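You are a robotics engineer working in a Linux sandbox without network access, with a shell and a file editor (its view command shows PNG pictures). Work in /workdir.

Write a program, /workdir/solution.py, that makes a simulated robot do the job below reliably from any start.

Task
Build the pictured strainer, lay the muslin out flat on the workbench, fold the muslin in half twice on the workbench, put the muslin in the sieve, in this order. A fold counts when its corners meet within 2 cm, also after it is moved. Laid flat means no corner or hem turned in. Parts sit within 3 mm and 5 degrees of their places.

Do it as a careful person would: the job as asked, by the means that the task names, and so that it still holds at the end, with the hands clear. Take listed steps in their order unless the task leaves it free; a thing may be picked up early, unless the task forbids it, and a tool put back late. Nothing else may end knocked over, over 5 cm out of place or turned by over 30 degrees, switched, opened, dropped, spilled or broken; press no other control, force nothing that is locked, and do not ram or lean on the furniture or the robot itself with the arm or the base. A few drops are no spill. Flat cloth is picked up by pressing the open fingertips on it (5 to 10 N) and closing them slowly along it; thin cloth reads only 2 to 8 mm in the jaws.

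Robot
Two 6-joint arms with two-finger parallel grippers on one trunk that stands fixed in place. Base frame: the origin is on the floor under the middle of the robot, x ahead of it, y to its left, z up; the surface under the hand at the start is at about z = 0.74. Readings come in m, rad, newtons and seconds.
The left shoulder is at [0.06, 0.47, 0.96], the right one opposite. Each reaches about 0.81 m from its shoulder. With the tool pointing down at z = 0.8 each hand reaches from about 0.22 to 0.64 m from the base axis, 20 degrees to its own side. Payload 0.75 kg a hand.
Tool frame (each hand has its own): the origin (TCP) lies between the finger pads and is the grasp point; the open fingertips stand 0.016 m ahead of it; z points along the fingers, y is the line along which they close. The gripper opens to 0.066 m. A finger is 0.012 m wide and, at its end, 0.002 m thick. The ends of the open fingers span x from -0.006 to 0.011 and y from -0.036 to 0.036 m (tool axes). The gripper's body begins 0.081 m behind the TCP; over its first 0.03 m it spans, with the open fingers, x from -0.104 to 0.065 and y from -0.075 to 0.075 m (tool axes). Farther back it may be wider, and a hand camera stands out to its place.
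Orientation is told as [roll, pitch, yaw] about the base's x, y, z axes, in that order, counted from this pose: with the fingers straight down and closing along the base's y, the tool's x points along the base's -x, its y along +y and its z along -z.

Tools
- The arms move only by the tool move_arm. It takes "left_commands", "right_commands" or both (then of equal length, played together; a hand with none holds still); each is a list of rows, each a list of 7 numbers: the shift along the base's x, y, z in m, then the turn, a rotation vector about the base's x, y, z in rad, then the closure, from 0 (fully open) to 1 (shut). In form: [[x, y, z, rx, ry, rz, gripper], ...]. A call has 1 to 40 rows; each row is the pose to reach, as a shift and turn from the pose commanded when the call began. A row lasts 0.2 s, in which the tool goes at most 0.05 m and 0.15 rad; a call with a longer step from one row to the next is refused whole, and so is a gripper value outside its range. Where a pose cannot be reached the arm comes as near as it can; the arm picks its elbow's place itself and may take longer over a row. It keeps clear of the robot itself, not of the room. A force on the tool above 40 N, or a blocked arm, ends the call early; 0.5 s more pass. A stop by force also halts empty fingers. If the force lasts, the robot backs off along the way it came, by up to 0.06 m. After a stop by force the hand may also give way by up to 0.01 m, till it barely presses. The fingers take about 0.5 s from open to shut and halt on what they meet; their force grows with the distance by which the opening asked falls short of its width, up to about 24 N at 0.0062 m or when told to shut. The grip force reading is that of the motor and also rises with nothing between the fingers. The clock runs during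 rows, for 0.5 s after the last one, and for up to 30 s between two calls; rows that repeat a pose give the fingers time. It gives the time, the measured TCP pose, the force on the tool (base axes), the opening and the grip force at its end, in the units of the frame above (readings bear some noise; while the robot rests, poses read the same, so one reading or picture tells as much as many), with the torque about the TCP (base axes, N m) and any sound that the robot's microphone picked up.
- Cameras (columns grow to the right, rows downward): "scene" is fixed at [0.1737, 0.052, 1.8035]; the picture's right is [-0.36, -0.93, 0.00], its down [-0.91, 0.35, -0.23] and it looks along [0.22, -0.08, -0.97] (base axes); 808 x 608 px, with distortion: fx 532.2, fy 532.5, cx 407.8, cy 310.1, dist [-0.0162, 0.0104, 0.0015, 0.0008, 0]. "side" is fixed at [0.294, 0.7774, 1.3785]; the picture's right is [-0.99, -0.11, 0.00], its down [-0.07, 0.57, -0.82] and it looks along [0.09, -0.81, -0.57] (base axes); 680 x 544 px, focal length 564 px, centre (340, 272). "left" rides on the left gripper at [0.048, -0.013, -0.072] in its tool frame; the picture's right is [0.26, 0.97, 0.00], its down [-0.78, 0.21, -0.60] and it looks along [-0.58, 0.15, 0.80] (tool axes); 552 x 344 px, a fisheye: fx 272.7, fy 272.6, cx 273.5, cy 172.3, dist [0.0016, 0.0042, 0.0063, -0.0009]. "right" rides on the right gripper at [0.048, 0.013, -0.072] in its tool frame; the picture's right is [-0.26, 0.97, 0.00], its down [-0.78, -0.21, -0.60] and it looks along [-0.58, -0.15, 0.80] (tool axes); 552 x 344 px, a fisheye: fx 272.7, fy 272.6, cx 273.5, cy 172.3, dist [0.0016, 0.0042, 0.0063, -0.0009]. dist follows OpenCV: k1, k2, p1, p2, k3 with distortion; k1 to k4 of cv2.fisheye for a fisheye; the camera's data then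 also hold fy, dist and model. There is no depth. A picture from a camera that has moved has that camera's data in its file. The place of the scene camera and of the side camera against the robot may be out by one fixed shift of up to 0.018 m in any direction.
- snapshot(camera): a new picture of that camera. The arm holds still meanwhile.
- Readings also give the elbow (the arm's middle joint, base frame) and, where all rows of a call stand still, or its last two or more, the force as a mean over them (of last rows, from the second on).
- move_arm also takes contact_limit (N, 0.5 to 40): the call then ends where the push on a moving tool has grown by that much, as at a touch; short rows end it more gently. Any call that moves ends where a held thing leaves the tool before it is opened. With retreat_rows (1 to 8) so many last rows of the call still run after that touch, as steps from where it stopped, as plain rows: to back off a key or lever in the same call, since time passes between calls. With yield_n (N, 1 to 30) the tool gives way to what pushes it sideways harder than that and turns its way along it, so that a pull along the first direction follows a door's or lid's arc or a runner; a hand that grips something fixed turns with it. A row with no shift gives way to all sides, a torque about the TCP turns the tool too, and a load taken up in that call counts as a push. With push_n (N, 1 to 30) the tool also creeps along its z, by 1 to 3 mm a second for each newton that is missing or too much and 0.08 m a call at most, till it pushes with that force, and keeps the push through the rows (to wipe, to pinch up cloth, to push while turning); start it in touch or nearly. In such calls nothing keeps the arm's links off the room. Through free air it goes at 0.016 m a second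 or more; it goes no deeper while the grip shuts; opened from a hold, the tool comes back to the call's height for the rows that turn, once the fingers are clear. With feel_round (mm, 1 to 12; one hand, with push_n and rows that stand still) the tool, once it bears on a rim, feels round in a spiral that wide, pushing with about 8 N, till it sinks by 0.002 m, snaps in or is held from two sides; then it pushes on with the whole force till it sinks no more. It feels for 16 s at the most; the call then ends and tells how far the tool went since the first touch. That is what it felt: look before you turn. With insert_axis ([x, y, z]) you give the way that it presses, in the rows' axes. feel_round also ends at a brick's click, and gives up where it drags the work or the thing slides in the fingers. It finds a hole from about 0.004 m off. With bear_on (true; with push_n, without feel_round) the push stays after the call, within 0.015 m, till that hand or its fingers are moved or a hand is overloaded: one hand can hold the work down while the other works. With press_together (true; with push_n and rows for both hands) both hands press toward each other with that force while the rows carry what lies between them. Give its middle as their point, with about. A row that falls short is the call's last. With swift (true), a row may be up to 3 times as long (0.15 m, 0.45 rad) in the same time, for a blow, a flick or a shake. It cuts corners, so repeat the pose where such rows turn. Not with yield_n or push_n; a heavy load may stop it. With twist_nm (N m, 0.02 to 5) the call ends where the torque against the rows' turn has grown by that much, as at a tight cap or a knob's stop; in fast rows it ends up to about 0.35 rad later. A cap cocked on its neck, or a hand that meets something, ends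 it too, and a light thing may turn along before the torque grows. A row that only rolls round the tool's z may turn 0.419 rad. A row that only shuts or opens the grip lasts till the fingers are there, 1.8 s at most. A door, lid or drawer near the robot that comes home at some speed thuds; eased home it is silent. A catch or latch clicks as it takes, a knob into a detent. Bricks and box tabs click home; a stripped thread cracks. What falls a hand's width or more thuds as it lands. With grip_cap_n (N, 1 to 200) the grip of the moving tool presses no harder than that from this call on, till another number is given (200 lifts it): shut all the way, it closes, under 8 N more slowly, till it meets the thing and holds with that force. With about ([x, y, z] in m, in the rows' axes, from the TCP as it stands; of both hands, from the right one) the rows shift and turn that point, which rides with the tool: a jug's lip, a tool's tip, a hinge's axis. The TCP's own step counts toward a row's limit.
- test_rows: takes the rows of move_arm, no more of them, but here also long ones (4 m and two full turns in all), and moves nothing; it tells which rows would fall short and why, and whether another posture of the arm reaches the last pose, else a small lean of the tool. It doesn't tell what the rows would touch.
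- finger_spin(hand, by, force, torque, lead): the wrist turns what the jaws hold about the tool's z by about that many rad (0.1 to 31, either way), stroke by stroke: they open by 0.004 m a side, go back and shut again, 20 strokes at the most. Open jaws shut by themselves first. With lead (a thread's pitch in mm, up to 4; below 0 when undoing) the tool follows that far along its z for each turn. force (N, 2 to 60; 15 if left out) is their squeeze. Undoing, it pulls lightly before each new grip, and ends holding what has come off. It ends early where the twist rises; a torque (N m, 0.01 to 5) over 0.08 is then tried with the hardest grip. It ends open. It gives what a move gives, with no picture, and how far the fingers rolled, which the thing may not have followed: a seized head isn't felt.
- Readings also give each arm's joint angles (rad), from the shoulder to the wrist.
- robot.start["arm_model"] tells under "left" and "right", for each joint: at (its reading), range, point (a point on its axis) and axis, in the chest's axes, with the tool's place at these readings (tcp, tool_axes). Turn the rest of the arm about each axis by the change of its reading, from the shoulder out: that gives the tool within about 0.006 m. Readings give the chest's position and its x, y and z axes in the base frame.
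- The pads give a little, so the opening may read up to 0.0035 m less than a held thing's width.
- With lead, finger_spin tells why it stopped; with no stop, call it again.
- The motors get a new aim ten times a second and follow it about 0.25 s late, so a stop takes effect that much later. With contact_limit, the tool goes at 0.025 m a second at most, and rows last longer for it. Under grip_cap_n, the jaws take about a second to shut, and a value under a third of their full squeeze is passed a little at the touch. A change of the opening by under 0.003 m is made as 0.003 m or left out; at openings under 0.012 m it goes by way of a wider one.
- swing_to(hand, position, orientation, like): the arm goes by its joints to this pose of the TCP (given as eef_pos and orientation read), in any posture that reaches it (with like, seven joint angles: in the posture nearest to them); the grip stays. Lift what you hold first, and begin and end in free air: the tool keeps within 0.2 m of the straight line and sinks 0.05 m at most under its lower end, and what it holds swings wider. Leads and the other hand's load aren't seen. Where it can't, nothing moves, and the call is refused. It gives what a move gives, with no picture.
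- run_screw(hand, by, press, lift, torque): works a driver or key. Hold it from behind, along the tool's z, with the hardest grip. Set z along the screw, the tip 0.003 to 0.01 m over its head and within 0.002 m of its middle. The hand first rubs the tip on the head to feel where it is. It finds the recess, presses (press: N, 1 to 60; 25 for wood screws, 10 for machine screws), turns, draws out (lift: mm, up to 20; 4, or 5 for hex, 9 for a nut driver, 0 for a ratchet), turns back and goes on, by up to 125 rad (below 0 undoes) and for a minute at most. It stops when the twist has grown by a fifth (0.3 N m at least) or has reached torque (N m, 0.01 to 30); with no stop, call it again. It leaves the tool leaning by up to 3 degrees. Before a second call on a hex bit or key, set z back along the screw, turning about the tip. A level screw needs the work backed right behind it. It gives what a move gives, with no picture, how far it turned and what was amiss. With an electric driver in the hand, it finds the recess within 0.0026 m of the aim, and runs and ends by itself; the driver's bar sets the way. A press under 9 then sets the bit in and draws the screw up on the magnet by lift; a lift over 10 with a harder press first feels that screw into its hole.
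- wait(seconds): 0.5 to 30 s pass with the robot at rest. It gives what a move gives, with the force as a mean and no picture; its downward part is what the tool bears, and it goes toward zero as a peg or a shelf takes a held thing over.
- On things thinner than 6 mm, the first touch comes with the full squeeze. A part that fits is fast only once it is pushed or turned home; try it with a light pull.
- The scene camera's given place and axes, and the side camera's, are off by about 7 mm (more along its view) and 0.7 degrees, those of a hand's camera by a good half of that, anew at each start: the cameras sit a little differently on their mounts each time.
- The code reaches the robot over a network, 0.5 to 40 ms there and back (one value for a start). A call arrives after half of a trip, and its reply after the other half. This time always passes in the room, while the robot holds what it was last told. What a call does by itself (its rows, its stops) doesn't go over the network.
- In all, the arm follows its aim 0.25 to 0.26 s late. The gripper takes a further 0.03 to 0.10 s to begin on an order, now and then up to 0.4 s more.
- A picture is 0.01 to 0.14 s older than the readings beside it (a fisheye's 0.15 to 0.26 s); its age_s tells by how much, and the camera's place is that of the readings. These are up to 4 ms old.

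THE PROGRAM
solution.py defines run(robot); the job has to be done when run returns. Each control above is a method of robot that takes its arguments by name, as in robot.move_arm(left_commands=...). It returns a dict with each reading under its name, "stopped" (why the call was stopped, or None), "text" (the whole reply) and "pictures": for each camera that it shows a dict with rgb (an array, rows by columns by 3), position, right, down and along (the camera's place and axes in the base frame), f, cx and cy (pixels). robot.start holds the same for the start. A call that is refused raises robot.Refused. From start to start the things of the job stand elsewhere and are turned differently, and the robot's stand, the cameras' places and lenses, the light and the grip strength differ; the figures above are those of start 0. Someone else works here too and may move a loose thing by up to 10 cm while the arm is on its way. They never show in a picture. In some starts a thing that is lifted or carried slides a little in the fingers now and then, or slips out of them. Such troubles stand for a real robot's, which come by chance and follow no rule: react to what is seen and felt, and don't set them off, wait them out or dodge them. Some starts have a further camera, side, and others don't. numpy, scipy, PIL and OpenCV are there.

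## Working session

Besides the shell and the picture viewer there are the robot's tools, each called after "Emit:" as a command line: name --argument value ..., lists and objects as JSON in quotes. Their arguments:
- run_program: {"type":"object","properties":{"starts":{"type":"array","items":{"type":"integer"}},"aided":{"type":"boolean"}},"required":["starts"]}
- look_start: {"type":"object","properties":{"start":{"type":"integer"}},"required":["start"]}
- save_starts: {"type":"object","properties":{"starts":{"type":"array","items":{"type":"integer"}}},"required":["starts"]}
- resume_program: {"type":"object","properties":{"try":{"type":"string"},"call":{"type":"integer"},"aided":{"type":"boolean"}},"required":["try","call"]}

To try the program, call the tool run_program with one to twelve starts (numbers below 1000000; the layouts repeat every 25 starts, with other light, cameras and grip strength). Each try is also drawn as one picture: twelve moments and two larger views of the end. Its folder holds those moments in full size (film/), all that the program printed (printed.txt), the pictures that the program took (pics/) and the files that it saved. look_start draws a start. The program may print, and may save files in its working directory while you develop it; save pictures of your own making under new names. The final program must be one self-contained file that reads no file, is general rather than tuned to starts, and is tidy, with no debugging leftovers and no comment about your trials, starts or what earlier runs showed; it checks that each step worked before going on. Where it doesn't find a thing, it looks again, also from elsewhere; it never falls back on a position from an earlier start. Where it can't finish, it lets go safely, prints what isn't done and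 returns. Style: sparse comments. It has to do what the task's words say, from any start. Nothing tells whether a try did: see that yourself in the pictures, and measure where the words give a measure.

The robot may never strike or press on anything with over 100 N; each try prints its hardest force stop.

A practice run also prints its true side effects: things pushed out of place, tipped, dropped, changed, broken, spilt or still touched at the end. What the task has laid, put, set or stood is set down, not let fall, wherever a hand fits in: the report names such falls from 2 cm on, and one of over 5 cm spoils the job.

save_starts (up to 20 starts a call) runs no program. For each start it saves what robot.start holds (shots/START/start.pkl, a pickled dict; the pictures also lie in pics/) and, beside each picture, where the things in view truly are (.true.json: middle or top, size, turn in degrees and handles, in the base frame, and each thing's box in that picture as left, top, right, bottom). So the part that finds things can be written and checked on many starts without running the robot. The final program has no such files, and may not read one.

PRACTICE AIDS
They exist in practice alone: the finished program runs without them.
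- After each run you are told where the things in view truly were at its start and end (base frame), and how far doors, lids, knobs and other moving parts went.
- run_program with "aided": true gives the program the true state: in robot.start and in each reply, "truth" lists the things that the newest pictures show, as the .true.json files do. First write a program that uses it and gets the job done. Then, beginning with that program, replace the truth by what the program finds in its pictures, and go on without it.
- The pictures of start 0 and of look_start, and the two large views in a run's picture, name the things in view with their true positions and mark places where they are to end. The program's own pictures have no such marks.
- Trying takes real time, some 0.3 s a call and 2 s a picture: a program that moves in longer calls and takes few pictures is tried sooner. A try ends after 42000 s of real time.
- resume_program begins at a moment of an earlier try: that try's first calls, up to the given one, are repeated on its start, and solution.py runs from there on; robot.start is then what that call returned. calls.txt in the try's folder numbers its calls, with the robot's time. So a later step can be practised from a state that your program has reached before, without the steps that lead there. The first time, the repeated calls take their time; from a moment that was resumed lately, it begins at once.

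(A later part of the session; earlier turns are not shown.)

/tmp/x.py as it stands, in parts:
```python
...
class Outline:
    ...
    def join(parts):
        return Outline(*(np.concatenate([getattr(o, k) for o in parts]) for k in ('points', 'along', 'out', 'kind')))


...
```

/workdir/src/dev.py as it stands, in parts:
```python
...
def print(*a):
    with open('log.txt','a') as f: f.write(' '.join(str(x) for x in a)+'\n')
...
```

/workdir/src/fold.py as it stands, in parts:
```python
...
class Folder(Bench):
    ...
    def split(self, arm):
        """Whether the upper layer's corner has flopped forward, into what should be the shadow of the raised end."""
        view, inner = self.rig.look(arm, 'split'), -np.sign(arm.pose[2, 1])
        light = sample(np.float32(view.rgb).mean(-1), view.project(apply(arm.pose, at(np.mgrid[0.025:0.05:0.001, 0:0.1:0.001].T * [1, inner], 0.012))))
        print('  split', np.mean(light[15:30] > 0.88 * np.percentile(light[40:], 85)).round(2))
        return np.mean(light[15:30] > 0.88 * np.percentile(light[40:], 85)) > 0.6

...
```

Emit:
run_program --starts '[150,151,153,154,156,159,163,165,166,169,172,174]' --aided true

```text
start 150: the program ran to its end; ended at 1231 s after 814 calls; force stops 0; side effects: none; picture: runs/084_start150/film.png
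truly, at the start (base frame, m): bamboo leg middle [0.314, 0.178, 0.81], turned 91.0 degrees; bamboo leg middle [0.315, 0.118, 0.81], turned 91.0 degrees; bamboo leg middle [0.317, 0.058, 0.81], turned 91.0 degrees; bamboo leg middle [0.318, -0.002, 0.81], turned 91.0 degrees; sieve middle [0.529, 0.282, 0.772], turned -100.0 degrees; muslin middle [0.435, -0.242, 0.758], its own corners [[0.53, -0.269, 0.742], [0.497, -0.192, 0.741], [0.368, -0.155, 0.742], [0.414, -0.341, 0.741]], 26% lying open; workbench top [0.593, -0.23, 0.74], turned 91.0 degrees; sieve top [0.529, 0.282, 0.772], turned 80.0 degrees; drip stand middle [0.478, 0.032, 0.771], turned -89.0 degrees; parts board middle [0.44, 0.151, 0.75], turned -89.0 degrees; basket middle [0.384, -0.605, 0.765], turned -89.0 degrees; steel platter middle [0.559, -0.601, 0.752], turned -89.0 degrees
truly, at the end (base frame, m): bamboo leg middle [0.612, 0.179, 0.816], turned 150.0 degrees; bamboo leg middle [0.436, 0.18, 0.816], turned 93.0 degrees; bamboo leg middle [0.436, 0.004, 0.816], turned 77.0 degrees; bamboo leg middle [0.612, 0.004, 0.816], turned 68.0 degrees; sieve middle [0.524, 0.092, 0.883], turned -90.0 degrees; muslin middle [0.354, -0.283, 0.743], its own corners [[0.317, -0.149, 0.753], [0.314, -0.416, 0.754], [0.294, -0.415, 0.741], [0.293, -0.168, 0.763]], 50% lying open; workbench top [0.593, -0.23, 0.74], turned 91.0 degrees; sieve top [0.524, 0.092, 0.883], turned 90.0 degrees; basket middle [0.384, -0.605, 0.765], turned -89.0 degrees; folded yellow t-shirt middle [0.437, 0.602, 0.769], turned -87.0 degrees; folded yellow t-shirt middle [0.454, 0.608, 0.749], turned -90.0 degrees
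truly, parts that move: yellow key slides from 0 (shut) to 2 (open) mm: -0 at the start, -0 to -0 on the way, -0 at the end

start 151: the program ran to its end; ended at 1197 s after 774 calls; force stops 4, the hardest at 60 N; side effects: none; picture: runs/084_start151/film.png
truly, at the start (base frame, m): bamboo leg middle [0.395, 0.148, 0.81], turned 85.0 degrees; bamboo leg middle [0.391, 0.088, 0.81], turned 85.0 degrees; bamboo leg middle [0.386, 0.028, 0.81], turned 85.0 degrees; bamboo leg middle [0.381, -0.032, 0.81], turned 85.0 degrees; sieve middle [0.58, 0.251, 0.772], turned -92.0 degrees; muslin middle [0.426, -0.311, 0.761], its own corners [[0.517, -0.313, 0.748], [0.454, -0.26, 0.741], [0.347, -0.268, 0.742], [0.426, -0.421, 0.747]], 22% lying open; workbench top [0.63, -0.288, 0.74], turned 85.0 degrees; sieve top [0.58, 0.251, 0.772], turned 88.0 degrees; parts board middle [0.518, 0.108, 0.75], turned -95.0 degrees; drip stand middle [0.543, -0.015, 0.771], turned -95.0 degrees
truly, at the end (base frame, m): bamboo leg middle [0.69, 0.113, 0.816], turned 137.0 degrees; bamboo leg middle [0.515, 0.128, 0.816], turned 90.0 degrees; bamboo leg middle [0.501, -0.048, 0.816], turned 74.0 degrees; bamboo leg middle [0.676, -0.062, 0.816], turned 64.0 degrees; sieve middle [0.596, 0.032, 0.883], turned -95.0 degrees; muslin middle [0.451, -0.3, 0.742], its own corners [[0.551, -0.161, 0.741], [0.562, -0.43, 0.741], [0.319, -0.428, 0.741], [0.307, -0.19, 0.741]], 89% lying open; workbench top [0.63, -0.288, 0.74], turned 85.0 degrees; sieve top [0.596, 0.032, 0.883], turned 85.0 degrees; basket middle [0.382, -0.639, 0.765], turned -95.0 degrees
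truly, parts that move: yellow key slides from 0 (shut) to 2 (open) mm: -0 at the start, -0 to -0 on the way, -0 at the end

start 153: the program ran to its end; ended at 1038 s after 683 calls; force stops 0; side effects: none; picture: runs/084_start153/film.png
truly, at the start (base frame, m): bamboo leg middle [0.389, 0.159, 0.81], turned 90.0 degrees; bamboo leg middle [0.389, 0.099, 0.81], turned 90.0 degrees; bamboo leg middle [0.39, 0.039, 0.81], turned 90.0 degrees; bamboo leg middle [0.39, -0.021, 0.81], turned 90.0 degrees; sieve middle [0.617, 0.281, 0.772], turned -86.0 degrees; muslin middle [0.439, -0.291, 0.76], its own corners [[0.523, -0.286, 0.746], [0.464, -0.236, 0.741], [0.362, -0.235, 0.741], [0.435, -0.39, 0.741]], 22% lying open; workbench top [0.66, -0.255, 0.74], turned 90.0 degrees; sieve top [0.617, 0.281, 0.772], turned 94.0 degrees; basket middle [0.442, -0.626, 0.765], turned -90.0 degrees; parts board middle [0.514, 0.13, 0.75], turned -90.0 degrees; drip stand middle [0.55, 0.01, 0.771], turned -90.0 degrees; steel platter middle [0.617, -0.625, 0.752], turned -90.0 degrees
truly, at the end (base frame, m): bamboo leg middle [0.689, 0.151, 0.816], turned 147.0 degrees; bamboo leg middle [0.513, 0.155, 0.816], turned 94.0 degrees; bamboo leg middle [0.509, -0.021, 0.816], turned 75.0 degrees; sieve middle [0.6, 0.064, 0.883], turned -91.0 degrees; muslin middle [0.594, 0.074, 0.887], its own corners [[0.527, 0.133, 0.894], [0.532, 0.122, 0.902], [0.522, 0.133, 0.885], [0.524, 0.131, 0.889]], 26% lying open; workbench top [0.66, -0.255, 0.74], turned 90.0 degrees; sieve top [0.6, 0.064, 0.883], turned 89.0 degrees; basket middle [0.442, -0.626, 0.765], turned -90.0 degrees; parts board middle [0.514, 0.13, 0.75], turned -90.0 degrees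; steel platter middle [0.617, -0.625, 0.752], turned -90.0 degrees; drip stand middle [0.599, 0.065, 0.771], turned -91.0 degrees; small balance middle [0.555, -0.84, 0.772], turned -90.0 degrees; yellow key middle [0.477, -0.891, 0.773], slid to -0.0 (shut 0.0, open 0.002)
truly, parts that move: yellow key slides from 0 (shut) to 2 (open) mm: -0 at the start, -0 to -0 on the way, -0 at the end; brown mailer front wall turns from 90 (shut) to 0 (open) degrees: 0 at the start, 0 to 0 on the way, 0 at the end

start 154: the program ran to its end; ended at 1243 s after 758 calls; force stops 0; side effects: none; picture: runs/084_start154/film.png
truly, at the start (base frame, m): bamboo leg middle [0.324, 0.265, 0.81], turned 93.0 degrees; bamboo leg middle [0.327, 0.205, 0.81], turned 93.0 degrees; bamboo leg middle [0.33, 0.145, 0.81], turned 93.0 degrees; bamboo leg middle [0.333, 0.086, 0.81], turned 93.0 degrees; sieve middle [0.48, 0.363, 0.772], turned -87.0 degrees; muslin middle [0.525, -0.177, 0.761], its own corners [[0.617, -0.199, 0.753], [0.577, -0.119, 0.74], [0.462, -0.1, 0.741], [0.528, -0.247, 0.741]], 23% lying open; workbench top [0.613, -0.136, 0.74], turned 93.0 degrees; sieve top [0.48, 0.363, 0.772], turned 93.0 degrees; drip stand middle [0.491, 0.123, 0.771], turned -87.0 degrees; parts board middle [0.451, 0.241, 0.75], turned -87.0 degrees
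truly, at the end (base frame, m): bamboo leg middle [0.58, 0.041, 0.816], turned 149.0 degrees; bamboo leg middle [0.57, 0.217, 0.816], turned 100.0 degrees; bamboo leg middle [0.394, 0.206, 0.816], turned 104.0 degrees; bamboo leg middle [0.404, 0.03, 0.816], turned 86.0 degrees; sieve middle [0.487, 0.123, 0.883], turned -86.0 degrees; muslin middle [0.45, -0.189, 0.742], its own corners [[0.321, -0.332, 0.742], [0.587, -0.313, 0.755], [0.571, -0.047, 0.741], [0.322, -0.07, 0.759]], 96% lying open; workbench top [0.613, -0.136, 0.74], turned 93.0 degrees; sieve top [0.487, 0.123, 0.883], turned 94.0 degrees; basket middle [0.412, -0.516, 0.765], turned -87.0 degrees; folded yellow t-shirt middle [0.437, 0.692, 0.769], turned -86.0 degrees; folded yellow t-shirt middle [0.454, 0.698, 0.749], turned -89.0 degrees
truly, parts that move: yellow key slides from 0 (shut) to 2 (open) mm: -0 at the start, -0 to -0 on the way, -0 at the end

start 156: the program ran to its end; ended at 1266 s after 803 calls; force stops 3, the hardest at 41 N; side effects: none; picture: runs/084_start156/film.png
truly, at the start (base frame, m): bamboo leg middle [0.317, 0.139, 0.81], turned 94.0 degrees; bamboo leg middle [0.321, 0.079, 0.81], turned 94.0 degrees; bamboo leg middle [0.325, 0.02, 0.81], turned 94.0 degrees; bamboo leg middle [0.328, -0.04, 0.81], turned 94.0 degrees; sieve middle [0.471, 0.239, 0.772], turned -86.0 degrees; muslin middle [0.464, -0.278, 0.761], its own corners [[0.551, -0.231, 0.747], [0.47, -0.208, 0.741], [0.379, -0.236, 0.746], [0.506, -0.35, 0.741]], 20% lying open; workbench top [0.612, -0.258, 0.74], turned 94.0 degrees; sieve top [0.471, 0.239, 0.772], turned 94.0 degrees; drip stand middle [0.486, 0.0, 0.771], turned -86.0 degrees; parts board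 middle [0.444, 0.117, 0.75], turned -86.0 degrees; basket middle [0.417, -0.641, 0.765], turned -86.0 degrees; steel platter middle [0.591, -0.63, 0.752], turned -86.0 degrees
truly, at the end (base frame, m): bamboo leg middle [0.618, 0.135, 0.816], turned 156.0 degrees; bamboo leg middle [0.442, 0.126, 0.816], turned 100.0 degrees; bamboo leg middle [0.451, -0.05, 0.816], turned 79.0 degrees; sieve middle [0.535, 0.042, 0.883], turned -87.0 degrees; muslin middle [0.339, -0.3, 0.743], its own corners [[0.282, -0.164, 0.746], [0.308, -0.417, 0.751], [0.273, -0.437, 0.749], [0.273, -0.167, 0.742]], 51% lying open; workbench top [0.612, -0.258, 0.74], turned 94.0 degrees; sieve top [0.535, 0.042, 0.883], turned 93.0 degrees; folded yellow t-shirt middle [0.424, 0.568, 0.769], turned -85.0 degrees; basket middle [0.417, -0.641, 0.765], turned -86.0 degrees; folded yellow t-shirt middle [0.44, 0.574, 0.749], turned -88.0 degrees
truly, parts that move: yellow key slides from 0 (shut) to 2 (open) mm: -0 at the start, -0 to -0 on the way, -0 at the end

start 159: the program ran to its end; ended at 1267 s after 818 calls; force stops 2, the hardest at 72 N; side effects: none; picture: runs/084_start159/film.png
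truly, at the start (base frame, m): bamboo leg middle [0.329, 0.134, 0.81], turned 85.0 degrees; bamboo leg middle [0.324, 0.074, 0.81], turned 85.0 degrees; bamboo leg middle [0.318, 0.014, 0.81], turned 85.0 degrees; bamboo leg middle [0.313, -0.046, 0.81], turned 85.0 degrees; sieve middle [0.579, 0.204, 0.772], turned -97.0 degrees; muslin middle [0.324, -0.352, 0.758], its own corners [[0.412, -0.332, 0.745], [0.351, -0.282, 0.741], [0.24, -0.344, 0.743], [0.33, -0.441, 0.74]], 21% lying open; workbench top [0.559, -0.304, 0.74], turned 85.0 degrees; sieve top [0.579, 0.204, 0.772], turned 83.0 degrees; parts board middle [0.451, 0.092, 0.75], turned -95.0 degrees; drip stand middle [0.475, -0.031, 0.771], turned -95.0 degrees; basket middle [0.306, -0.653, 0.765], turned -95.0 degrees; steel platter middle [0.481, -0.669, 0.752], turned -95.0 degrees
truly, at the end (base frame, m): bamboo leg middle [0.624, 0.098, 0.816], turned 136.0 degrees; bamboo leg middle [0.449, 0.115, 0.816], turned 92.0 degrees; bamboo leg middle [0.432, -0.06, 0.816], turned 68.0 degrees; sieve middle [0.528, 0.018, 0.883], turned -96.0 degrees; muslin middle [0.337, -0.282, 0.744], its own corners [[0.239, -0.282, 0.741], [0.247, -0.265, 0.749], [0.252, -0.283, 0.743], [0.251, -0.262, 0.741]], 27% lying open; workbench top [0.559, -0.304, 0.74], turned 85.0 degrees; sieve top [0.528, 0.018, 0.883], turned 84.0 degrees; basket middle [0.306, -0.653, 0.765], turned -95.0 degrees; folded yellow t-shirt middle [0.501, 0.54, 0.769], turned -94.0 degrees; folded yellow t-shirt middle [0.519, 0.544, 0.749], turned -97.0 degrees; steel platter middle [0.481, -0.669, 0.752], turned -95.0 degrees
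truly, parts that move: yellow key slides from 0 (shut) to 2 (open) mm: -0 at the start, -0 to -0 on the way, -0 at the end

start 163: the program ran to its end; ended at 1059 s after 737 calls; force stops 0; side effects: none; picture: runs/084_start163/film.png
truly, at the start (base frame, m): bamboo leg middle [0.296, 0.266, 0.81], turned 97.0 degrees; bamboo leg middle [0.303, 0.206, 0.81], turned 97.0 degrees; bamboo leg middle [0.31, 0.147, 0.81], turned 97.0 degrees; bamboo leg middle [0.317, 0.087, 0.81], turned 97.0 degrees; sieve middle [0.535, 0.38, 0.772], turned 8.0 degrees; muslin middle [0.517, -0.193, 0.76], its own corners [[0.613, -0.18, 0.748], [0.549, -0.131, 0.741], [0.449, -0.156, 0.741], [0.525, -0.291, 0.741]], 21% lying open; workbench top [0.611, -0.116, 0.74], turned 97.0 degrees; sieve top [0.535, 0.38, 0.772], turned -172.0 degrees; parts board middle [0.424, 0.25, 0.75], turned -83.0 degrees; drip stand middle [0.472, 0.135, 0.771], turned -83.0 degrees
truly, at the end (base frame, m): bamboo leg middle [0.568, 0.06, 0.816], turned 156.0 degrees; bamboo leg middle [0.373, 0.213, 0.816], turned 110.0 degrees; bamboo leg middle [0.394, 0.039, 0.816], turned 89.0 degrees; sieve middle [0.471, 0.136, 0.883], turned 7.0 degrees; muslin middle [0.475, 0.135, 0.887], its own corners [[0.399, 0.184, 0.89], [0.405, 0.173, 0.902], [0.4, 0.184, 0.884], [0.412, 0.188, 0.892]], 25% lying open; workbench top [0.611, -0.116, 0.74], turned 97.0 degrees; sieve top [0.471, 0.136, 0.883], turned 97.0 degrees; basket middle [0.435, -0.508, 0.765], turned -83.0 degrees; parts board middle [0.424, 0.25, 0.75], turned -83.0 degrees; steel platter middle [0.609, -0.488, 0.752], turned -83.0 degrees; drip stand middle [0.47, 0.137, 0.771], turned -83.0 degrees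; small balance middle [0.571, -0.709, 0.772], turned -83.0 degrees; yellow key middle [0.499, -0.768, 0.773], slid to -0.0 (shut 0.0, open 0.002)
truly, parts that move: yellow key slides from 0 (shut) to 2 (open) mm: -0 at the start, -0 to -0 on the way, -0 at the end

start 165: the program ran to its end; ended at 840 s after 739 calls; force stops 1, the hardest at 47 N; side effects: none; picture: runs/084_start165/film.png
truly, at the start (base frame, m): bamboo leg middle [0.337, 0.137, 0.81], turned 93.0 degrees; bamboo leg middle [0.34, 0.077, 0.81], turned 93.0 degrees; bamboo leg middle [0.343, 0.018, 0.81], turned 93.0 degrees; bamboo leg middle [0.345, -0.042, 0.81], turned 93.0 degrees; sieve middle [0.522, 0.253, 0.772], turned 98.0 degrees; muslin middle [0.522, -0.311, 0.764], its own corners [[0.613, -0.333, 0.741], [0.562, -0.274, 0.741], [0.469, -0.23, 0.785], [0.526, -0.384, 0.741]], 23% lying open; workbench top [0.624, -0.265, 0.74], turned 93.0 degrees; sieve top [0.522, 0.253, 0.772], turned -82.0 degrees; parts board middle [0.463, 0.113, 0.75], turned -87.0 degrees; drip stand middle [0.504, -0.005, 0.771], turned -87.0 degrees; basket middle [0.422, -0.645, 0.765], turned -87.0 degrees; leaflet middle [0.766, 0.065, 0.873], turned -88.0 degrees
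truly, at the end (base frame, m): bamboo leg middle [0.458, 0.132, 0.816], turned 90.0 degrees; bamboo leg middle [0.466, -0.044, 0.816], turned 80.0 degrees; bamboo leg middle [0.641, -0.036, 0.816], turned 71.0 degrees; sieve middle [0.55, 0.049, 0.883], turned 93.0 degrees; muslin middle [0.39, -0.263, 0.743], its own corners [[0.302, -0.252, 0.753], [0.302, -0.258, 0.754], [0.297, -0.261, 0.743], [0.3, -0.259, 0.751]], 27% lying open; workbench top [0.624, -0.265, 0.74], turned 93.0 degrees; sieve top [0.55, 0.049, 0.883], turned 93.0 degrees; folded yellow t-shirt middle [0.452, 0.564, 0.769], turned -86.0 degrees; basket middle [0.422, -0.645, 0.765], turned -87.0 degrees; folded yellow t-shirt middle [0.469, 0.57, 0.749], turned -89.0 degrees
truly, parts that move: yellow key slides from 0 (shut) to 2 (open) mm: -0 at the start, -0 to -0 on the way, -0 at the end

start 166: the program ran to its end; ended at 1185 s after 762 calls; force stops 1, the hardest at 51 N; side effects: none; picture: runs/084_start166/film.png
truly, at the start (base frame, m): bamboo leg middle [0.328, 0.351, 0.81], turned 93.0 degrees; bamboo leg middle [0.33, 0.291, 0.81], turned 93.0 degrees; bamboo leg middle [0.333, 0.231, 0.81], turned 93.0 degrees; bamboo leg middle [0.336, 0.171, 0.81], turned 93.0 degrees; sieve middle [0.512, 0.465, 0.772], turned -10.0 degrees; muslin middle [0.499, -0.123, 0.759], its own corners [[0.584, -0.092, 0.748], [0.516, -0.046, 0.741], [0.424, -0.097, 0.773], [0.525, -0.211, 0.74]], 21% lying open; workbench top [0.615, -0.052, 0.74], turned 93.0 degrees; sieve top [0.512, 0.465, 0.772], turned 170.0 degrees; drip stand middle [0.494, 0.208, 0.771], turned -87.0 degrees; parts board middle [0.454, 0.326, 0.75], turned -87.0 degrees; basket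 middle [0.412, -0.431, 0.765], turned -87.0 degrees; leaflet middle [0.778, 0.183, 0.873], turned -90.0 degrees
truly, at the end (base frame, m): bamboo leg middle [0.59, 0.127, 0.816], turned 141.0 degrees; bamboo leg middle [0.403, 0.291, 0.816], turned 101.0 degrees; bamboo leg middle [0.579, 0.303, 0.816], turned 122.0 degrees; sieve middle [0.497, 0.209, 0.883], turned 4.0 degrees; muslin middle [0.427, -0.155, 0.742], its own corners [[0.551, -0.01, 0.741], [0.564, -0.279, 0.743], [0.304, -0.298, 0.751], [0.287, -0.046, 0.741]], 96% lying open; workbench top [0.615, -0.052, 0.74], turned 93.0 degrees; sieve top [0.497, 0.209, 0.883], turned 94.0 degrees; basket middle [0.412, -0.431, 0.765], turned -87.0 degrees; yellow key middle [0.458, -0.695, 0.773], slid to -0.0 (shut 0.0, open 0.002)
truly, parts that move: yellow key slides from 0 (shut) to 2 (open) mm: -0 at the start, -0 to -0 on the way, -0 at the end

start 169: the program ran to its end; ended at 1198 s after 777 calls; force stops 0; side effects: none; picture: runs/084_start169/film.png
truly, at the start (base frame, m): bamboo leg middle [0.32, 0.198, 0.81], turned 91.0 degrees; bamboo leg middle [0.322, 0.138, 0.81], turned 91.0 degrees; bamboo leg middle [0.323, 0.078, 0.81], turned 91.0 degrees; bamboo leg middle [0.325, 0.018, 0.81], turned 91.0 degrees; sieve middle [0.454, 0.321, 0.772], turned 2.0 degrees; muslin middle [0.422, -0.214, 0.755], its own corners [[0.539, -0.203, 0.743], [0.473, -0.141, 0.741], [0.364, -0.128, 0.744], [0.36, -0.345, 0.742]], 37% lying open; workbench top [0.6, -0.21, 0.74], turned 91.0 degrees; sieve top [0.454, 0.321, 0.772], turned -178.0 degrees; drip stand middle [0.484, 0.052, 0.771], turned -89.0 degrees; parts board middle [0.446, 0.171, 0.75], turned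 -89.0 degrees
truly, at the end (base frame, m): bamboo leg middle [0.449, 0.193, 0.816], turned 94.0 degrees; bamboo leg middle [0.444, 0.017, 0.816], turned 78.0 degrees; bamboo leg middle [0.62, 0.012, 0.816], turned 66.0 degrees; sieve middle [0.535, 0.102, 0.883], turned -2.0 degrees; muslin middle [0.395, -0.227, 0.742], its own corners [[0.515, -0.37, 0.742], [0.516, -0.101, 0.754], [0.307, -0.076, 0.745], [0.25, -0.34, 0.737]], 90% lying open; workbench top [0.6, -0.21, 0.74], turned 91.0 degrees; sieve top [0.535, 0.102, 0.883], turned 88.0 degrees; basket middle [0.39, -0.586, 0.765], turned -89.0 degrees; folded yellow t-shirt middle [0.443, 0.622, 0.769], turned -87.0 degrees; folded yellow t-shirt middle [0.46, 0.628, 0.749], turned -90.0 degrees

start 172: the program ran to its end; ended at 1225 s after 793 calls; force stops 0; side effects: none; picture: runs/084_start172/film.png
truly, at the start (base frame, m): bamboo leg middle [0.358, 0.191, 0.81], turned 84.0 degrees; bamboo leg middle [0.352, 0.132, 0.81], turned 84.0 degrees; bamboo leg middle [0.346, 0.072, 0.81], turned 84.0 degrees; bamboo leg middle [0.341, 0.012, 0.81], turned 84.0 degrees; sieve middle [0.584, 0.283, 0.772], turned 8.0 degrees; muslin middle [0.471, -0.278, 0.754], its own corners [[0.582, -0.273, 0.742], [0.529, -0.184, 0.741], [0.399, -0.197, 0.742], [0.41, -0.406, 0.741]], 36% lying open; workbench top [0.585, -0.248, 0.74], turned 84.0 degrees; sieve top [0.584, 0.283, 0.772], turned -172.0 degrees; drip stand middle [0.503, 0.027, 0.771], turned -96.0 degrees; parts board middle [0.48, 0.149, 0.75], turned -96.0 degrees
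truly, at the end (base frame, m): bamboo leg middle [0.656, 0.151, 0.816], turned 144.0 degrees; bamboo leg middle [0.481, 0.176, 0.816], turned 85.0 degrees; bamboo leg middle [0.457, 0.002, 0.816], turned 71.0 degrees; bamboo leg middle [0.631, -0.023, 0.816], turned 59.0 degrees; sieve middle [0.557, 0.076, 0.883], turned -8.0 degrees; muslin middle [0.396, -0.256, 0.742], its own corners [[0.271, -0.11, 0.741], [0.541, -0.131, 0.745], [0.515, -0.403, 0.746], [0.255, -0.378, 0.741]], 97% lying open; workbench top [0.585, -0.248, 0.74], turned 84.0 degrees; sieve top [0.557, 0.076, 0.883], turned 82.0 degrees; basket middle [0.331, -0.595, 0.765], turned -96.0 degrees; steel platter middle [0.506, -0.612, 0.752], turned -96.0 degrees; folded yellow t-shirt middle [0.532, 0.597, 0.769], turned -94.0 degrees
truly, parts that move: yellow key slides from 0 (shut) to 2 (open) mm: -0 at the start, -0 to -0 on the way, -0 at the end

start 174: the program ran to its end; ended at 1205 s after 806 calls; force stops 4, the hardest at 55 N; side effects: none; picture: runs/084_start174/film.png
truly, at the start (base frame, m): bamboo leg middle [0.334, 0.231, 0.81], turned 89.0 degrees; bamboo leg middle [0.333, 0.171, 0.81], turned 89.0 degrees; bamboo leg middle [0.332, 0.111, 0.81], turned 89.0 degrees; bamboo leg middle [0.331, 0.052, 0.81], turned 89.0 degrees; sieve middle [0.534, 0.339, 0.772], turned 12.0 degrees; muslin middle [0.368, -0.229, 0.759], its own corners [[0.454, -0.236, 0.759], [0.407, -0.161, 0.741], [0.295, -0.185, 0.742], [0.386, -0.335, 0.741]], 23% lying open; workbench top [0.596, -0.188, 0.74], turned 89.0 degrees; sieve top [0.534, 0.339, 0.772], turned -168.0 degrees; parts board middle [0.458, 0.199, 0.75], turned -91.0 degrees; drip stand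 middle [0.491, 0.079, 0.771], turned -91.0 degrees; basket middle [0.37, -0.554, 0.765], turned -91.0 degrees; steel platter middle [0.545, -0.557, 0.752], turned -91.0 degrees
truly, at the end (base frame, m): bamboo leg middle [0.636, 0.214, 0.816], turned 154.0 degrees; bamboo leg middle [0.447, 0.052, 0.816], turned 66.0 degrees; bamboo leg middle [0.46, 0.227, 0.816], turned 96.0 degrees; bamboo leg middle [0.623, 0.039, 0.816], turned 32.0 degrees; sieve middle [0.541, 0.133, 0.883], turned -4.0 degrees; muslin middle [0.372, -0.152, 0.743], its own corners [[0.291, -0.111, 0.746], [0.295, -0.105, 0.74], [0.296, -0.105, 0.742], [0.29, -0.109, 0.741]], 27% lying open; workbench top [0.596, -0.188, 0.74], turned 89.0 degrees; sieve top [0.541, 0.133, 0.883], turned 86.0 degrees; basket middle [0.37, -0.554, 0.765], turned -91.0 degrees; folded yellow t-shirt middle [0.475, 0.65, 0.769], turned -90.0 degrees
truly, parts that move: yellow key slides from 0 (shut) to 2 (open) mm: -0 at the start, -0 to -0 on the way, -0 at the end
```

```bash
cd /workdir; cat > sum.py <<'EOF'
import sys,glob,re
for d in sorted(glob.glob(f'/workdir/runs/{sys.argv[1]}_start*')):
    out=[];ns=0
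    for l in open(d+'/log.txt'):
        w=l.split()
        if not w: continue
        if w[0]=='built': out.append('built'+w[1])
        elif w[0]=='state': ns+=1
        elif w[0]=='RAW1': out.append(f'\n     [{ns}st] F1@{w[1]}');ns=0
        elif w[0]=='FOLD2': out.append('F2@%s g%s'%(w[1],re.search(r'gap (\d+)',l)[1]))
        elif w[0]=='END': out.append('END@%s g%s/%s'%(w[1],*re.search(r'gap (\d+) (\d+)',l).groups()))
        elif w[0]=='folded': 
            n=[int(x) for x in re.findall(r'-?\d+',l)];out.append('(m%d f%d)'%(max(n[:4],key=abs),max(n[4:])))
        elif w[0]=='SLIP': out.append('SLIP:'+w[1])
        elif w[0] in('ACCEPT','DONE'): out.append(w[0])
        elif w[0]=='fetch': out.append('fetch'+w[1])
        elif w[0]=='FAIL': out.append(f'[{ns}st] '+l[:60].strip())
        elif w[0]=='in': out.append('in'+w[2]+'/'+w[3])
        elif w[0]=='scooped': out.append('sc'+w[1])
    print(d[-3:],' '.join(out))
EOF
python3 sum.py 084
```

```text
150 built239 
     [3st] F1@437 (m-10 f8) SLIP:folded SLIP:stretch 
     [7st] F1@724 (m7 f1) F2@820 g14 (m-2 f0) sc4.1 END@876 g19/27 in1.04/0 ACCEPT fetch1.9 
     [9st] F1@1220 (m11 f17) SLIP:folded [0st] FAIL Failure('time') [('run', 2811), ('work', 2578), ('flatt DONE
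151 built239 
     [4st] F1@392 (m5 f1) (m-21 f16) SLIP:folded 
     [3st] F1@543 (m-7 f0) F2@642 g9 (m-3 f0) sc2.4 END@688 g7/11 in1.01/0 ACCEPT fetch1.8 SLIP:take SLIP:stretch [15st] FAIL Failure('time') [('run', 2811), ('work', 2578), ('flatt DONE
153 built252 
     [4st] F1@394 (m6 f3) F2@500 g14 (m-2 f0) sc7.1 (m-2 f0) sc2.7 END@596 g12/14 in1.01/0 ACCEPT fetch1.7 
     [10st] F1@892 (m6 f3) F2@990 g11 (m2 f0) sc3.1 END@1038 g15/23 in1.02/0 ACCEPT DONE
154 built245 
     [3st] F1@384 (m5 f9) SLIP:folded 
     [7st] F1@639 (m8 f4) SLIP:folded 
     [2st] F1@741 (m7 f6) F2@838 g27 (m26 f11) SLIP:folded [13st] FAIL Failure('time') [('run', 2811), ('work', 2578), ('flatt DONE
156 built251 
     [3st] F1@374 (m3 f0) (m4 f8) SLIP:folded 
     [3st] F1@486 (m7 f9) SLIP:folded 
     [4st] F1@612 (m-6 f6) F2@710 g18 (m3 f2) sc2.7 END@760 g18/22 in1.02/0 ACCEPT fetch1.8 
     [14st] F1@1256 [0st] FAIL Failure('time') [('run', 2811), ('work', 2580), ('first DONE
159 built257 
     [5st] F1@440 (m-14 f1) SLIP:folded 
     [13st] F1@958 (m5 f12) SLIP:folded 
     [3st] F1@1078 (m8 f7) SLIP:folded 
     [3st] F1@1178 (m8 f7) [0st] FAIL Failure('time') [('run', 2811), ('work', 2581), ('secon DONE
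163 built213 
     [7st] F1@447 (m6 f0) F2@543 g9 (m-3 f0) sc2.9 END@596 g7/8 in1.03/0 ACCEPT fetch1.6 
     [9st] F1@896 (m6 f1) F2@993 g15 (m-5 f0) sc2.7 END@1059 g17/22 in1.0/0 ACCEPT DONE
165 built228 
     [3st] F1@383 (m6 f5) F2@483 g25 (m5 f1) sc1.6 SLIP:pick_up 
     [6st] F1@707 (m5 f2) F2@805 g10 [0st] FAIL Failure('there is no room to pick the folded muslin up' DONE
166 built220 
     [5st] F1@342 (m4 f13) SLIP:folded 
     [3st] F1@432 (m6 f0) F2@527 g6 (m2 f0) sc2.5 END@574 g7/8 in1.0/0 ACCEPT fetch1.9 
     [14st] F1@1099 (m7 f15) SLIP:folded [2st] FAIL Failure('time') [('run', 2811), ('work', 2578), ('flatt DONE
169 built239 
     [2st] F1@320 (m6 f16) SLIP:folded 
     [3st] F1@429 (m4 f9) SLIP:folded 
     [3st] F1@532 (m4 f1) (m-16 f14) SLIP:folded 
     [3st] F1@665 (m4 f14) SLIP:folded 
     [7st] F1@846 (m-11 f7) SLIP:folded 
     [3st] F1@944 (m-12 f17) SLIP:folded [6st] FAIL Failure('time') [('run', 2811), ('work', 2578), ('flatt DONE
172 built252 
     [3st] F1@388 (m-9 f6) SLIP:folded 
     [4st] F1@582 (m8 f3) SLIP:folded 
     [3st] F1@688 (m6 f3) F2@786 g20 (m9 f7) SLIP:folded [12st] FAIL Failure('time') [('run', 2811), ('work', 2578), ('flatt DONE
174 built246 
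     [7st] F1@472 (m-9 f14) SLIP:folded 
     [6st] F1@642 (m10 f0) SLIP:folded 
     [7st] F1@918 (m6 f3) (m-30 f6) SLIP:folded 
     [3st] F1@1047 (m8 f4) F2@1145 g10 (m8 f3) sc1.9 SLIP:pick_up [0st] FAIL Failure('time') [('run', 2811), ('work', 2578), ('flatt DONE
```

```bash
cd /workdir && cat t96.py | head -40; python3 t96.py 084 | cut -c1-230
```

```text
import glob,re,sys,numpy as np
def nums(s): return [int(x) for x in re.findall(r'-?\d+',s)]
f=lambda x:','.join(map(str,x))
for d in sorted(glob.glob('runs/0[789]*_start*')):
    if d[5:8] not in sys.argv[1:]: continue
    L=[l.strip() for l in open(d+'/log.txt')]
    for i,s in enumerate(L):
        if s.startswith('RAW1'):
            def last(k): return next((x for x in L[:i][::-1] if x.startswith(k)),'')
            fo=next((x for x in L[i:i+3] if x.startswith('folded')),'')
            st=last('state').split();p=last('pinch').split();h=nums(last('half'))
            print(d[5:8]+'_'+d.split('start')[1],'|',*st[3:7],'|',p[1],'half',f(h[:2]),'ld',f(h[2:4]),'off',f(h[5:9]),'land',f(nums(last('land'))),'| r1',f(nums(s[4:])[1:5]),'z',f(nums(s[4:])[6:8]),'|',f(nums(fo)[:4]),f(nums(fo)[4:]),'#',nums(s)[-1])
084_150 | 0/9z7 7/7z8 3/1z1 7/12z14 | H0 half 0,0 ld 1,7 off 1,7,0,3 land 0,-1,-2,0 | r1 -19,-5,-4,14 z 8,4 | -1,-10,7,-4 8,0,0,0 # 121
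084_150 | 4/7z2 4/7z1 0/1z2 6/12z14 | H0 half 2,0 ld 2,7 off 0,7,1,1 land 3,0,-8,-3 | r1 2,-3,10,12 z 2,3 | 0,5,7,5 0,0,0,1 # 178
084_150 | 6/5z13 5/14z13 9/13z16 12/10z1 | H0 half 15,11 ld 15,24 off 7,7,-5,7 land 0,0,-2,-4 | r1 24,18,20,-1 z 13,14 | -3,-1,8,11 17,0,0,0 # 268
084_151 | 3/3z1 2/6z11 3/5z1 9/9z10 | H0 half 1,0 ld -8,-1 off 1,-1,5,-4 land 0,0,-2,-2 | r1 9,2,-6,8 z 3,12 | -1,3,5,-2 0,0,0,1 # 116
084_151 | 3/6z5 8/15z19 2/5z1 5/5z9 | H1 half 0,0 ld 10,3 off 3,2,4,-4 land -1,-1,0,-1 | r1 -2,0,6,15 z 9,20 | -7,5,2,0 0,0,0,0 # 161
084_153 | 2/3z6 4/13z15 4/1z1 10/19z7 | H0 half 2,0 ld 0,3 off 3,8,1,2 land 1,1,-3,-5 | r1 -4,-5,-2,7 z 9,19 | -2,5,6,3 0,0,0,3 # 115
084_153 | 3/6z1 4/5z2 12/30z16 7/5z1 | H0 half 0,6 ld 5,13 off 1,4,-4,9 land -2,0,0,0 | r1 6,-5,5,-5 z 15,14 | -1,5,6,5 0,3,0,0 # 213
084_154 | 2/3z6 6/14z22 4/7z3 9/7z1 | H1 half 0,25 ld 3,1 off 11,-1,6,-3 land 0,0,0,0 | r1 -7,1,-6,9 z 10,13 | -2,5,3,0 0,0,0,9 # 108
084_154 | 8/4z22 -1/8z5 3/2z3 12/18z1 | H0 half 6,25 ld 3,-3 off 19,-12,2,1 land 0,0,2,1 | r1 0,-10,3,4 z 27,16 | -1,8,1,-3 4,0,0,0 # 163
084_154 | 7/9z15 3/6z5 -1/3z3 7/7z1 | H0 half 6,24 ld -3,1 off 19,-7,-1,1 land 0,0,-1,0 | r1 -11,1,1,6 z 20,2 | -3,2,7,1 4,6,0,0 # 191
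084_156 | 5/2z12 4/8z3 6/8z1 7/7z4 | H0 half 0,1 ld -6,1 off 0,7,-2,-3 land -1,1,-2,-4 | r1 -3,1,3,12 z 9,13 | 0,3,3,3 0,0,0,0 # 107
084_156 | 1/11z5 7/16z11 1/3z1 1/10z3 | H0 half 0,2 ld -13,-3 off 2,7,6,0 land -2,0,-1,0 | r1 -1,1,-3,21 z 1,10 | -3,7,3,-4 0,9,0,0 # 142
084_156 | 0/10z1 9/22z9 1/4z1 -1/9z4 | H0 half 0,0 ld -6,7 off 2,6,4,3 land -1,0,-3,-5 | r1 2,2,2,26 z 6,12 | -6,0,6,6 0,0,2,6 # 169
084_156 | 1/12z2 14/23z20 4/11z2 10/5z2 | H2 half 6,2 ld -12,5 off 1,7,4,5 land 0,0,-18,-12 | r1 9,2,36,18 z 6,11 |   # 287
084_159 | 5/3z3 11/7z9 5/5z1 6/2z10 | H1 half 0,1 ld 22,7 off 4,0,11,-6 land -3,-1,0,0 | r1 8,-20,-2,-3 z 2,15 | 0,3,0,-14 0,0,0,1 # 115
084_159 | 4/4z5 3/3z1 1/6z4 16/35z16 | H0 half 12,0 ld 11,5 off 2,3,5,-1 land 1,0,0,0 | r1 -20,-6,8,2 z 1,2 | 4,4,4,5 12,5,4,0 # 199
084_159 | -1/3z1 7/8z1 2/4z7 9/12z16 | H1 half 8,0 ld 5,-3 off 2,1,0,0 land -3,0,0,0 | r1 13,-5,7,10 z 16,4 | -7,8,8,-6 7,0,5,5 # 227
084_159 | 1/4z1 7/9z1 3/5z1 3/13z17 | H1 half 4,0 ld 6,0 off 3,3,1,1 land 2,1,0,0 | r1 5,-2,-5,-3 z 2,1 | -2,8,7,-1 7,0,0,0 # 254
084_163 | 4/1z5 5/6z4 4/5z1 9/5z10 | H0 half 1,0 ld 11,13 off 4,4,2,-1 land 0,-3,-1,-1 | r1 12,4,-1,8 z 7,14 | -1,4,5,6 0,0,0,0 # 107
084_163 | 6/6z4 5/3z2 10/14z9 3/5z4 | H0 half 0,2 ld 0,12 off 3,5,5,-1 land 0,-2,0,1 | r1 10,-6,-7,20 z 10,18 | 0,0,4,6 0,1,0,1 # 192
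084_165 | 7/13z1 8/11z10 6/6z1 7/9z3 | H1 half 21,0 ld 8,-7 off 2,9,-3,4 land 1,0,1,0 | r1 -9,1,-6,12 z 3,11 | -3,4,6,-3 0,5,0,0 # 104
084_165 | 6/5z10 6/14z1 1/2z1 5/4z1 | H0 half 2,0 ld 0,-2 off -4,4,-3,3 land 3,0,0,0 | r1 6,-7,11,7 z 18,4 | -2,4,5,2 2,0,0,0 # 179
084_166 | 6/2z1 10/7z16 4/5z1 6/4z1 | H0 half 7,0 ld 13,8 off 8,-2,3,-5 land 0,0,0,0 | r1 -2,-1,0,3 z 4,7 | 0,2,3,4 13,12,0,0 # 103
084_166 | 3/2z1 5/3z4 6/4z1 5/5z1 | H0 half 3,1 ld 10,-2 off 3,2,2,-6 land 0,0,0,2 | r1 4,4,-3,17 z 7,19 | -5,1,4,6 0,0,0,0 # 128
084_166 | 13/29z1 -1/8z13 3/4z3 4/3z2 | H0 half 13,0 ld 2,-5 off 4,-1,1,-4 land -10,1,9,0 | r1 39,-15,-5,3 z 1,10 | -5,7,7,-1 15,0,5,1 # 249
084_169 | -1/5z5 8/14z2 5/5z1 8/5z14 | H0 half 1,0 ld 18,25 off 2,2,3,0 land -1,1,-1,-1 | r1 -2,2,-2,6 z 3,5 | -4,2,5,6 16,13,0,0 # 101
084_169 | 1/4z1 5/7z4 1/1z1 6/8z11 | H0 half 1,0 ld 19,16 off 3,5,3,-1 land 0,-1,1,-2 | r1 -2,-3,4,4 z 1,4 | -1,4,4,3 7,9,0,0 # 128
084_169 | 5/1z3 3/1z5 1/4z1 8/7z10 | H0 half 2,2 ld 13,20 off 4,5,3,0 land 1,-2,0,0 | r1 -4,0,-7,11 z 3,7 | 1,4,2,1 1,1,0,0 # 155
084_169 | 5/2z1 6/10z9 4/5z1 6/6z10 | H0 half 4,5 ld 24,17 off 3,5,4,-3 land -1,2,0,0 | r1 0,-4,-2,2 z 2,4 | -1,4,2,3 8,14,0,3 # 194
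084_169 | 9/9z1 9/12z1 5/1z1 4/2z10 | H0 half 0,4 ld 17,30 off 3,4,4,-1 land -1,1,0,2 | r1 5,3,-4,11 z 1,1 | 0,2,5,-11 0,7,0,0 # 231
084_169 | 3/17z1 10/21z2 1/1z1 3/3z12 | H0 half 0,0 ld 12,17 off 0,2,3,0 land -2,-1,-2,0 | r1 -1,-2,2,12 z 1,2 | 0,-4,6,-12 17,9,0,0 # 256
084_172 | 1/9z6 2/6z1 4/8z1 7/4z4 | H0 half 14,0 ld 1,1 off 10,-29,10,-25 land 0,0,0,0 | r1 -7,10,-10,13 z 11,1 | 6,-9,2,-2 0,6,0,0 # 108
084_172 | 6/3z1 3/9z1 -1/9z1 6/2z15 | H2 half 17,8 ld -11,6 off -2,0,26,-16 land 2,0,-3,0 | r1 5,3,-3,6 z 1,4 | -3,-7,8,1 0,0,0,3 # 151
084_172 | 3/3z1 0/12z1 2/4z1 0/6z7 | H0 half 14,0 ld 6,-5 off 7,5,8,3 land -1,-2,1,2 | r1 7,1,-4,13 z 15,11 | 1,3,5,6 0,0,3,0 # 179
084_174 | 1/5z6 6/8z10 4/6z1 6/6z4 | H0 half 1,0 ld 15,17 off 3,3,-3,1 land 0,0,-1,-1 | r1 4,-6,3,13 z 2,14 | 7,6,2,-9 0,14,4,0 # 118
084_174 | 1/6z13 3/21z10 1/3z1 3/11z4 | H0 half 3,0 ld -2,11 off 0,7,-3,2 land 2,0,-3,-4 | r1 -1,-24,6,19 z 17,5 | 4,-2,10,-8 0,0,0,0 # 153
084_174 | 5/6z1 1/11z16 3/4z1 8/12z13 | H2 half 7,0 ld -3,6 off 3,7,-4,5 land 0,0,-1,-4 | r1 10,7,0,15 z 1,16 | 5,-1,6,6 3,0,1,1 # 201
084_174 | 6/5z1 3/8z3 3/6z1 1/6z8 | H0 half 10,0 ld 9,12 off 4,2,-3,4 land 3,0,1,0 | r1 0,0,-6,9 z 3,17 | -2,8,5,-2 0,0,4,0 # 240
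```

```bash
cd /workdir && cat sv.py; python3 sv.py 084_start166:104 084_start169:102 084_start169:129 084_start169:195 084_start169:232 084_start169:257 084_start154:109 084_start159:255 084_start174:119 084_start172:152 084_start159:228 084_start154:164
```

```text
# sv.py cols scale RUN:n,n : strip/packet plan views with fitted quad
from flib import *
ims=[];lab=[]
for arg in sys.argv[3:]:
    run,ns=arg.split(':');f=folder(run)
    for v in snaps(run,['scene:']):
        if str(v.number) not in ns.split(','): continue
        sync(f,v)
        u,w=np.mgrid[-.02:-.27:-.0005,-.11:-.53:-.0005];im=sample(v.rgb,v.project(at(f.world(np.stack([u,w],-1)),BENCH+.005)))[...,::-1].copy()
        g=im.astype(float);im=np.uint8(np.clip(g+2.0*(cv2.GaussianBlur(g,(0,0),2)-cv2.GaussianBlur(g,(0,0),14)),0,255)*.9)
        def px(c): a,b=f.local(c[:2]);return int((-.11-b)*2000),int((-.02-a)*2000)
        for c in tc(f,v): cv2.circle(im,px(c),3,(0,0,255),-1)
        box=f.silhouette(v,.005).quad(f.leftward-f.ahead);cv2.polylines(im,[np.array([px(c) for c in box])],True,(255,0,0),1)
        ims.append(im);lab.append(f'{run[9:]} {v.number} {v.tag}')
sheet(ims,int(sys.argv[1]),'/workdir/v/a.png',float(sys.argv[2]),lab)Traceback (most recent call last):
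  File "/workdir/sv.py", line 15, in <module>
    sheet(ims,int(sys.argv[1]),'/workdir/v/a.png',float(sys.argv[2]),lab)
              ~~~^^^^^^^^^^^^^
ValueError: invalid literal for int() with base 10: '084_start166:104'
```

View /workdir/v/a.png

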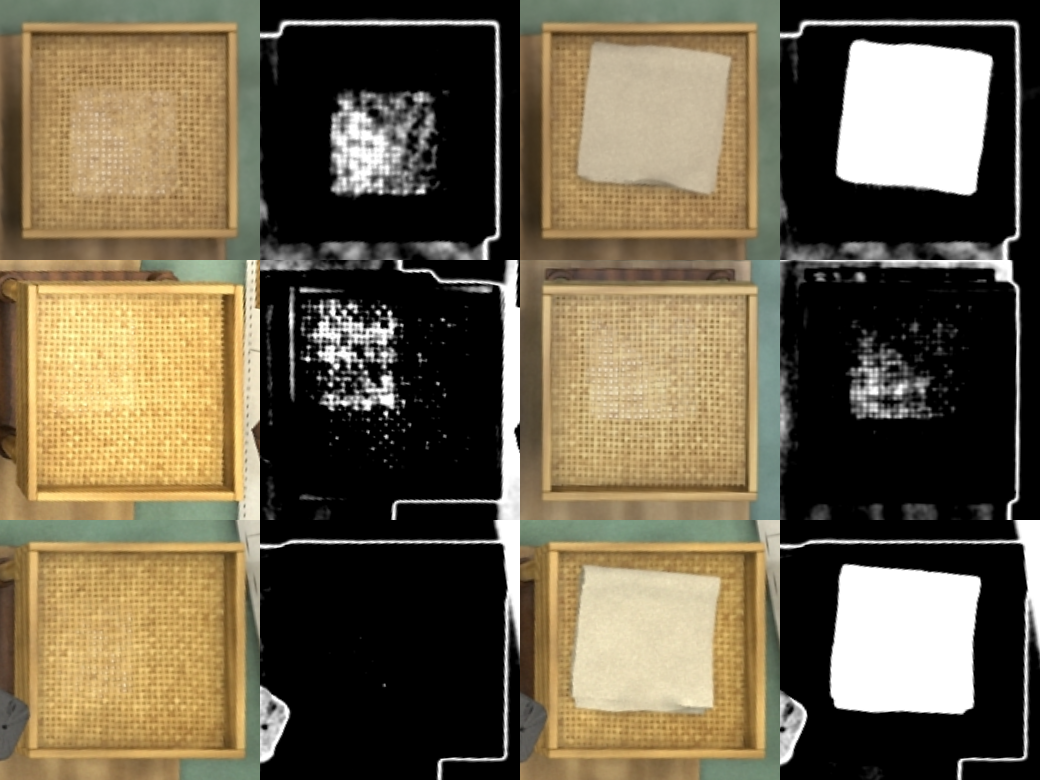

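```bash
cd /workdir && python3 sv.py 3 0.6 084_start166:103 084_start169:101,128,194,231,256 084_start154:108,163 084_start159:254,227 084_start174:118 084_start172:151
```

```text
(no output)
```

View /workdir/v/a.png

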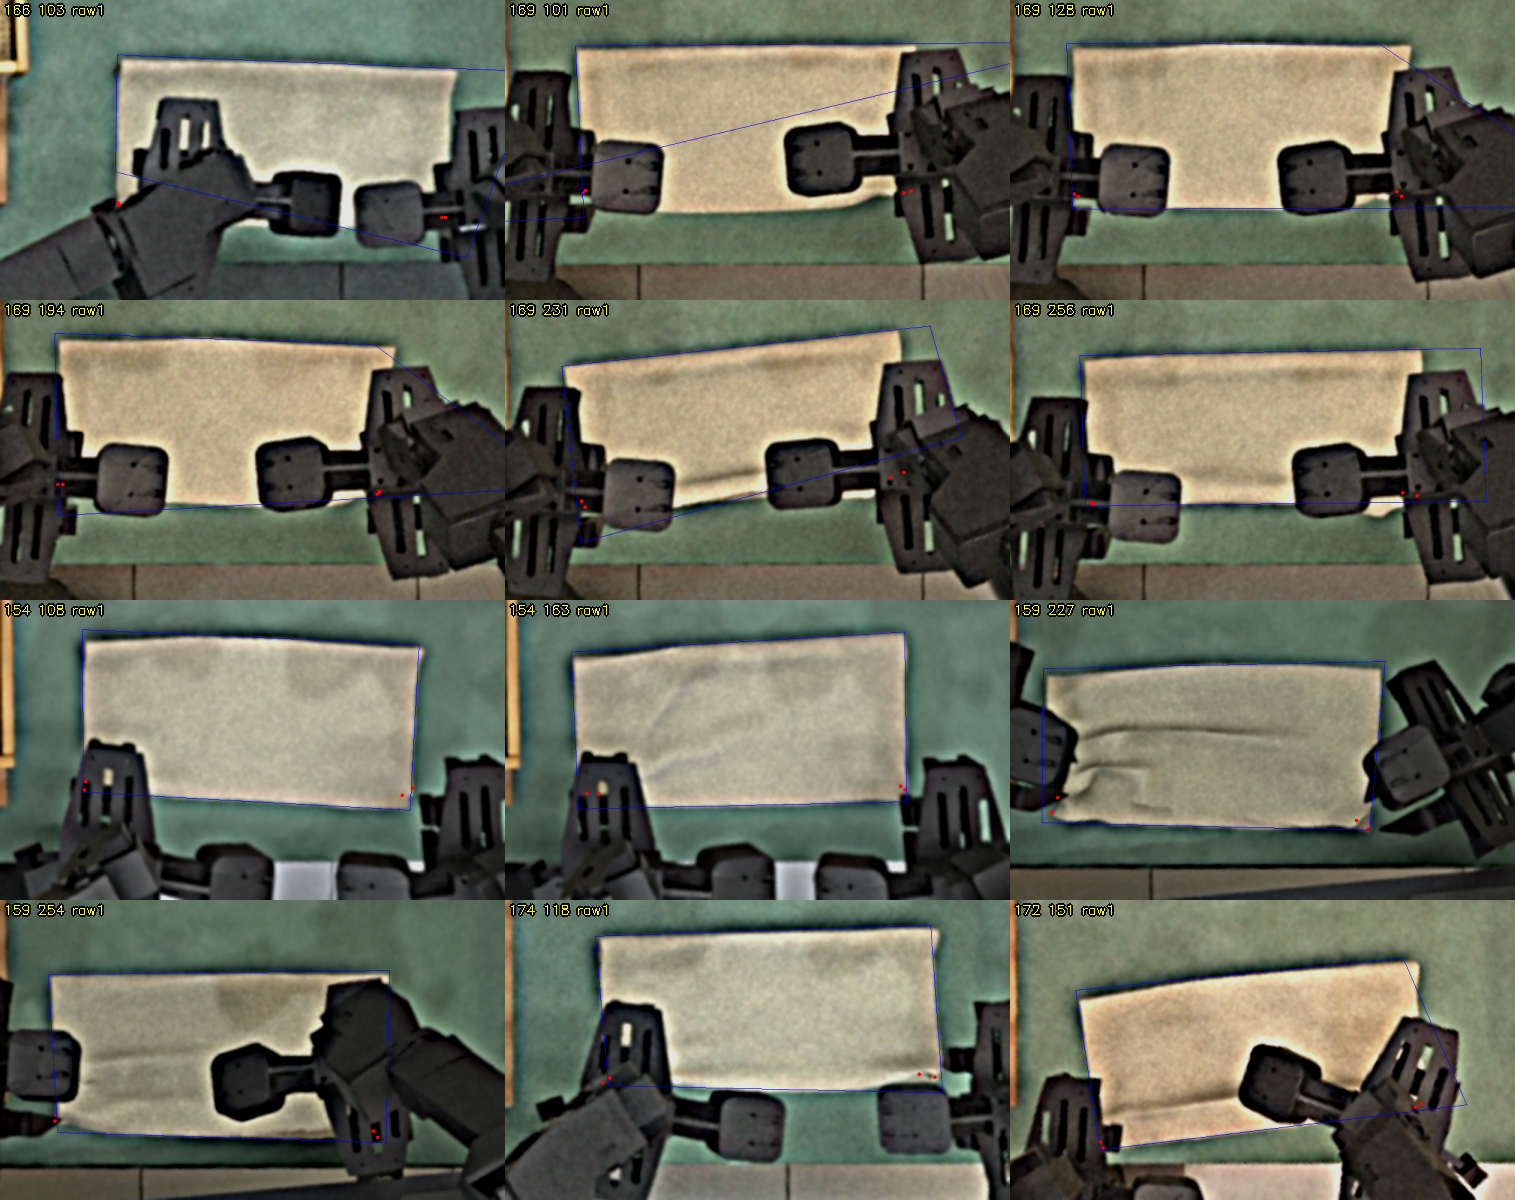

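```bash
cd /workdir && python3 sv.py 3 0.6 084_start166:104 084_start169:102,129,195,232,257 084_start154:109,164 084_start159:255,228 084_start174:119 084_start172:152
```

```text
(no output)
```

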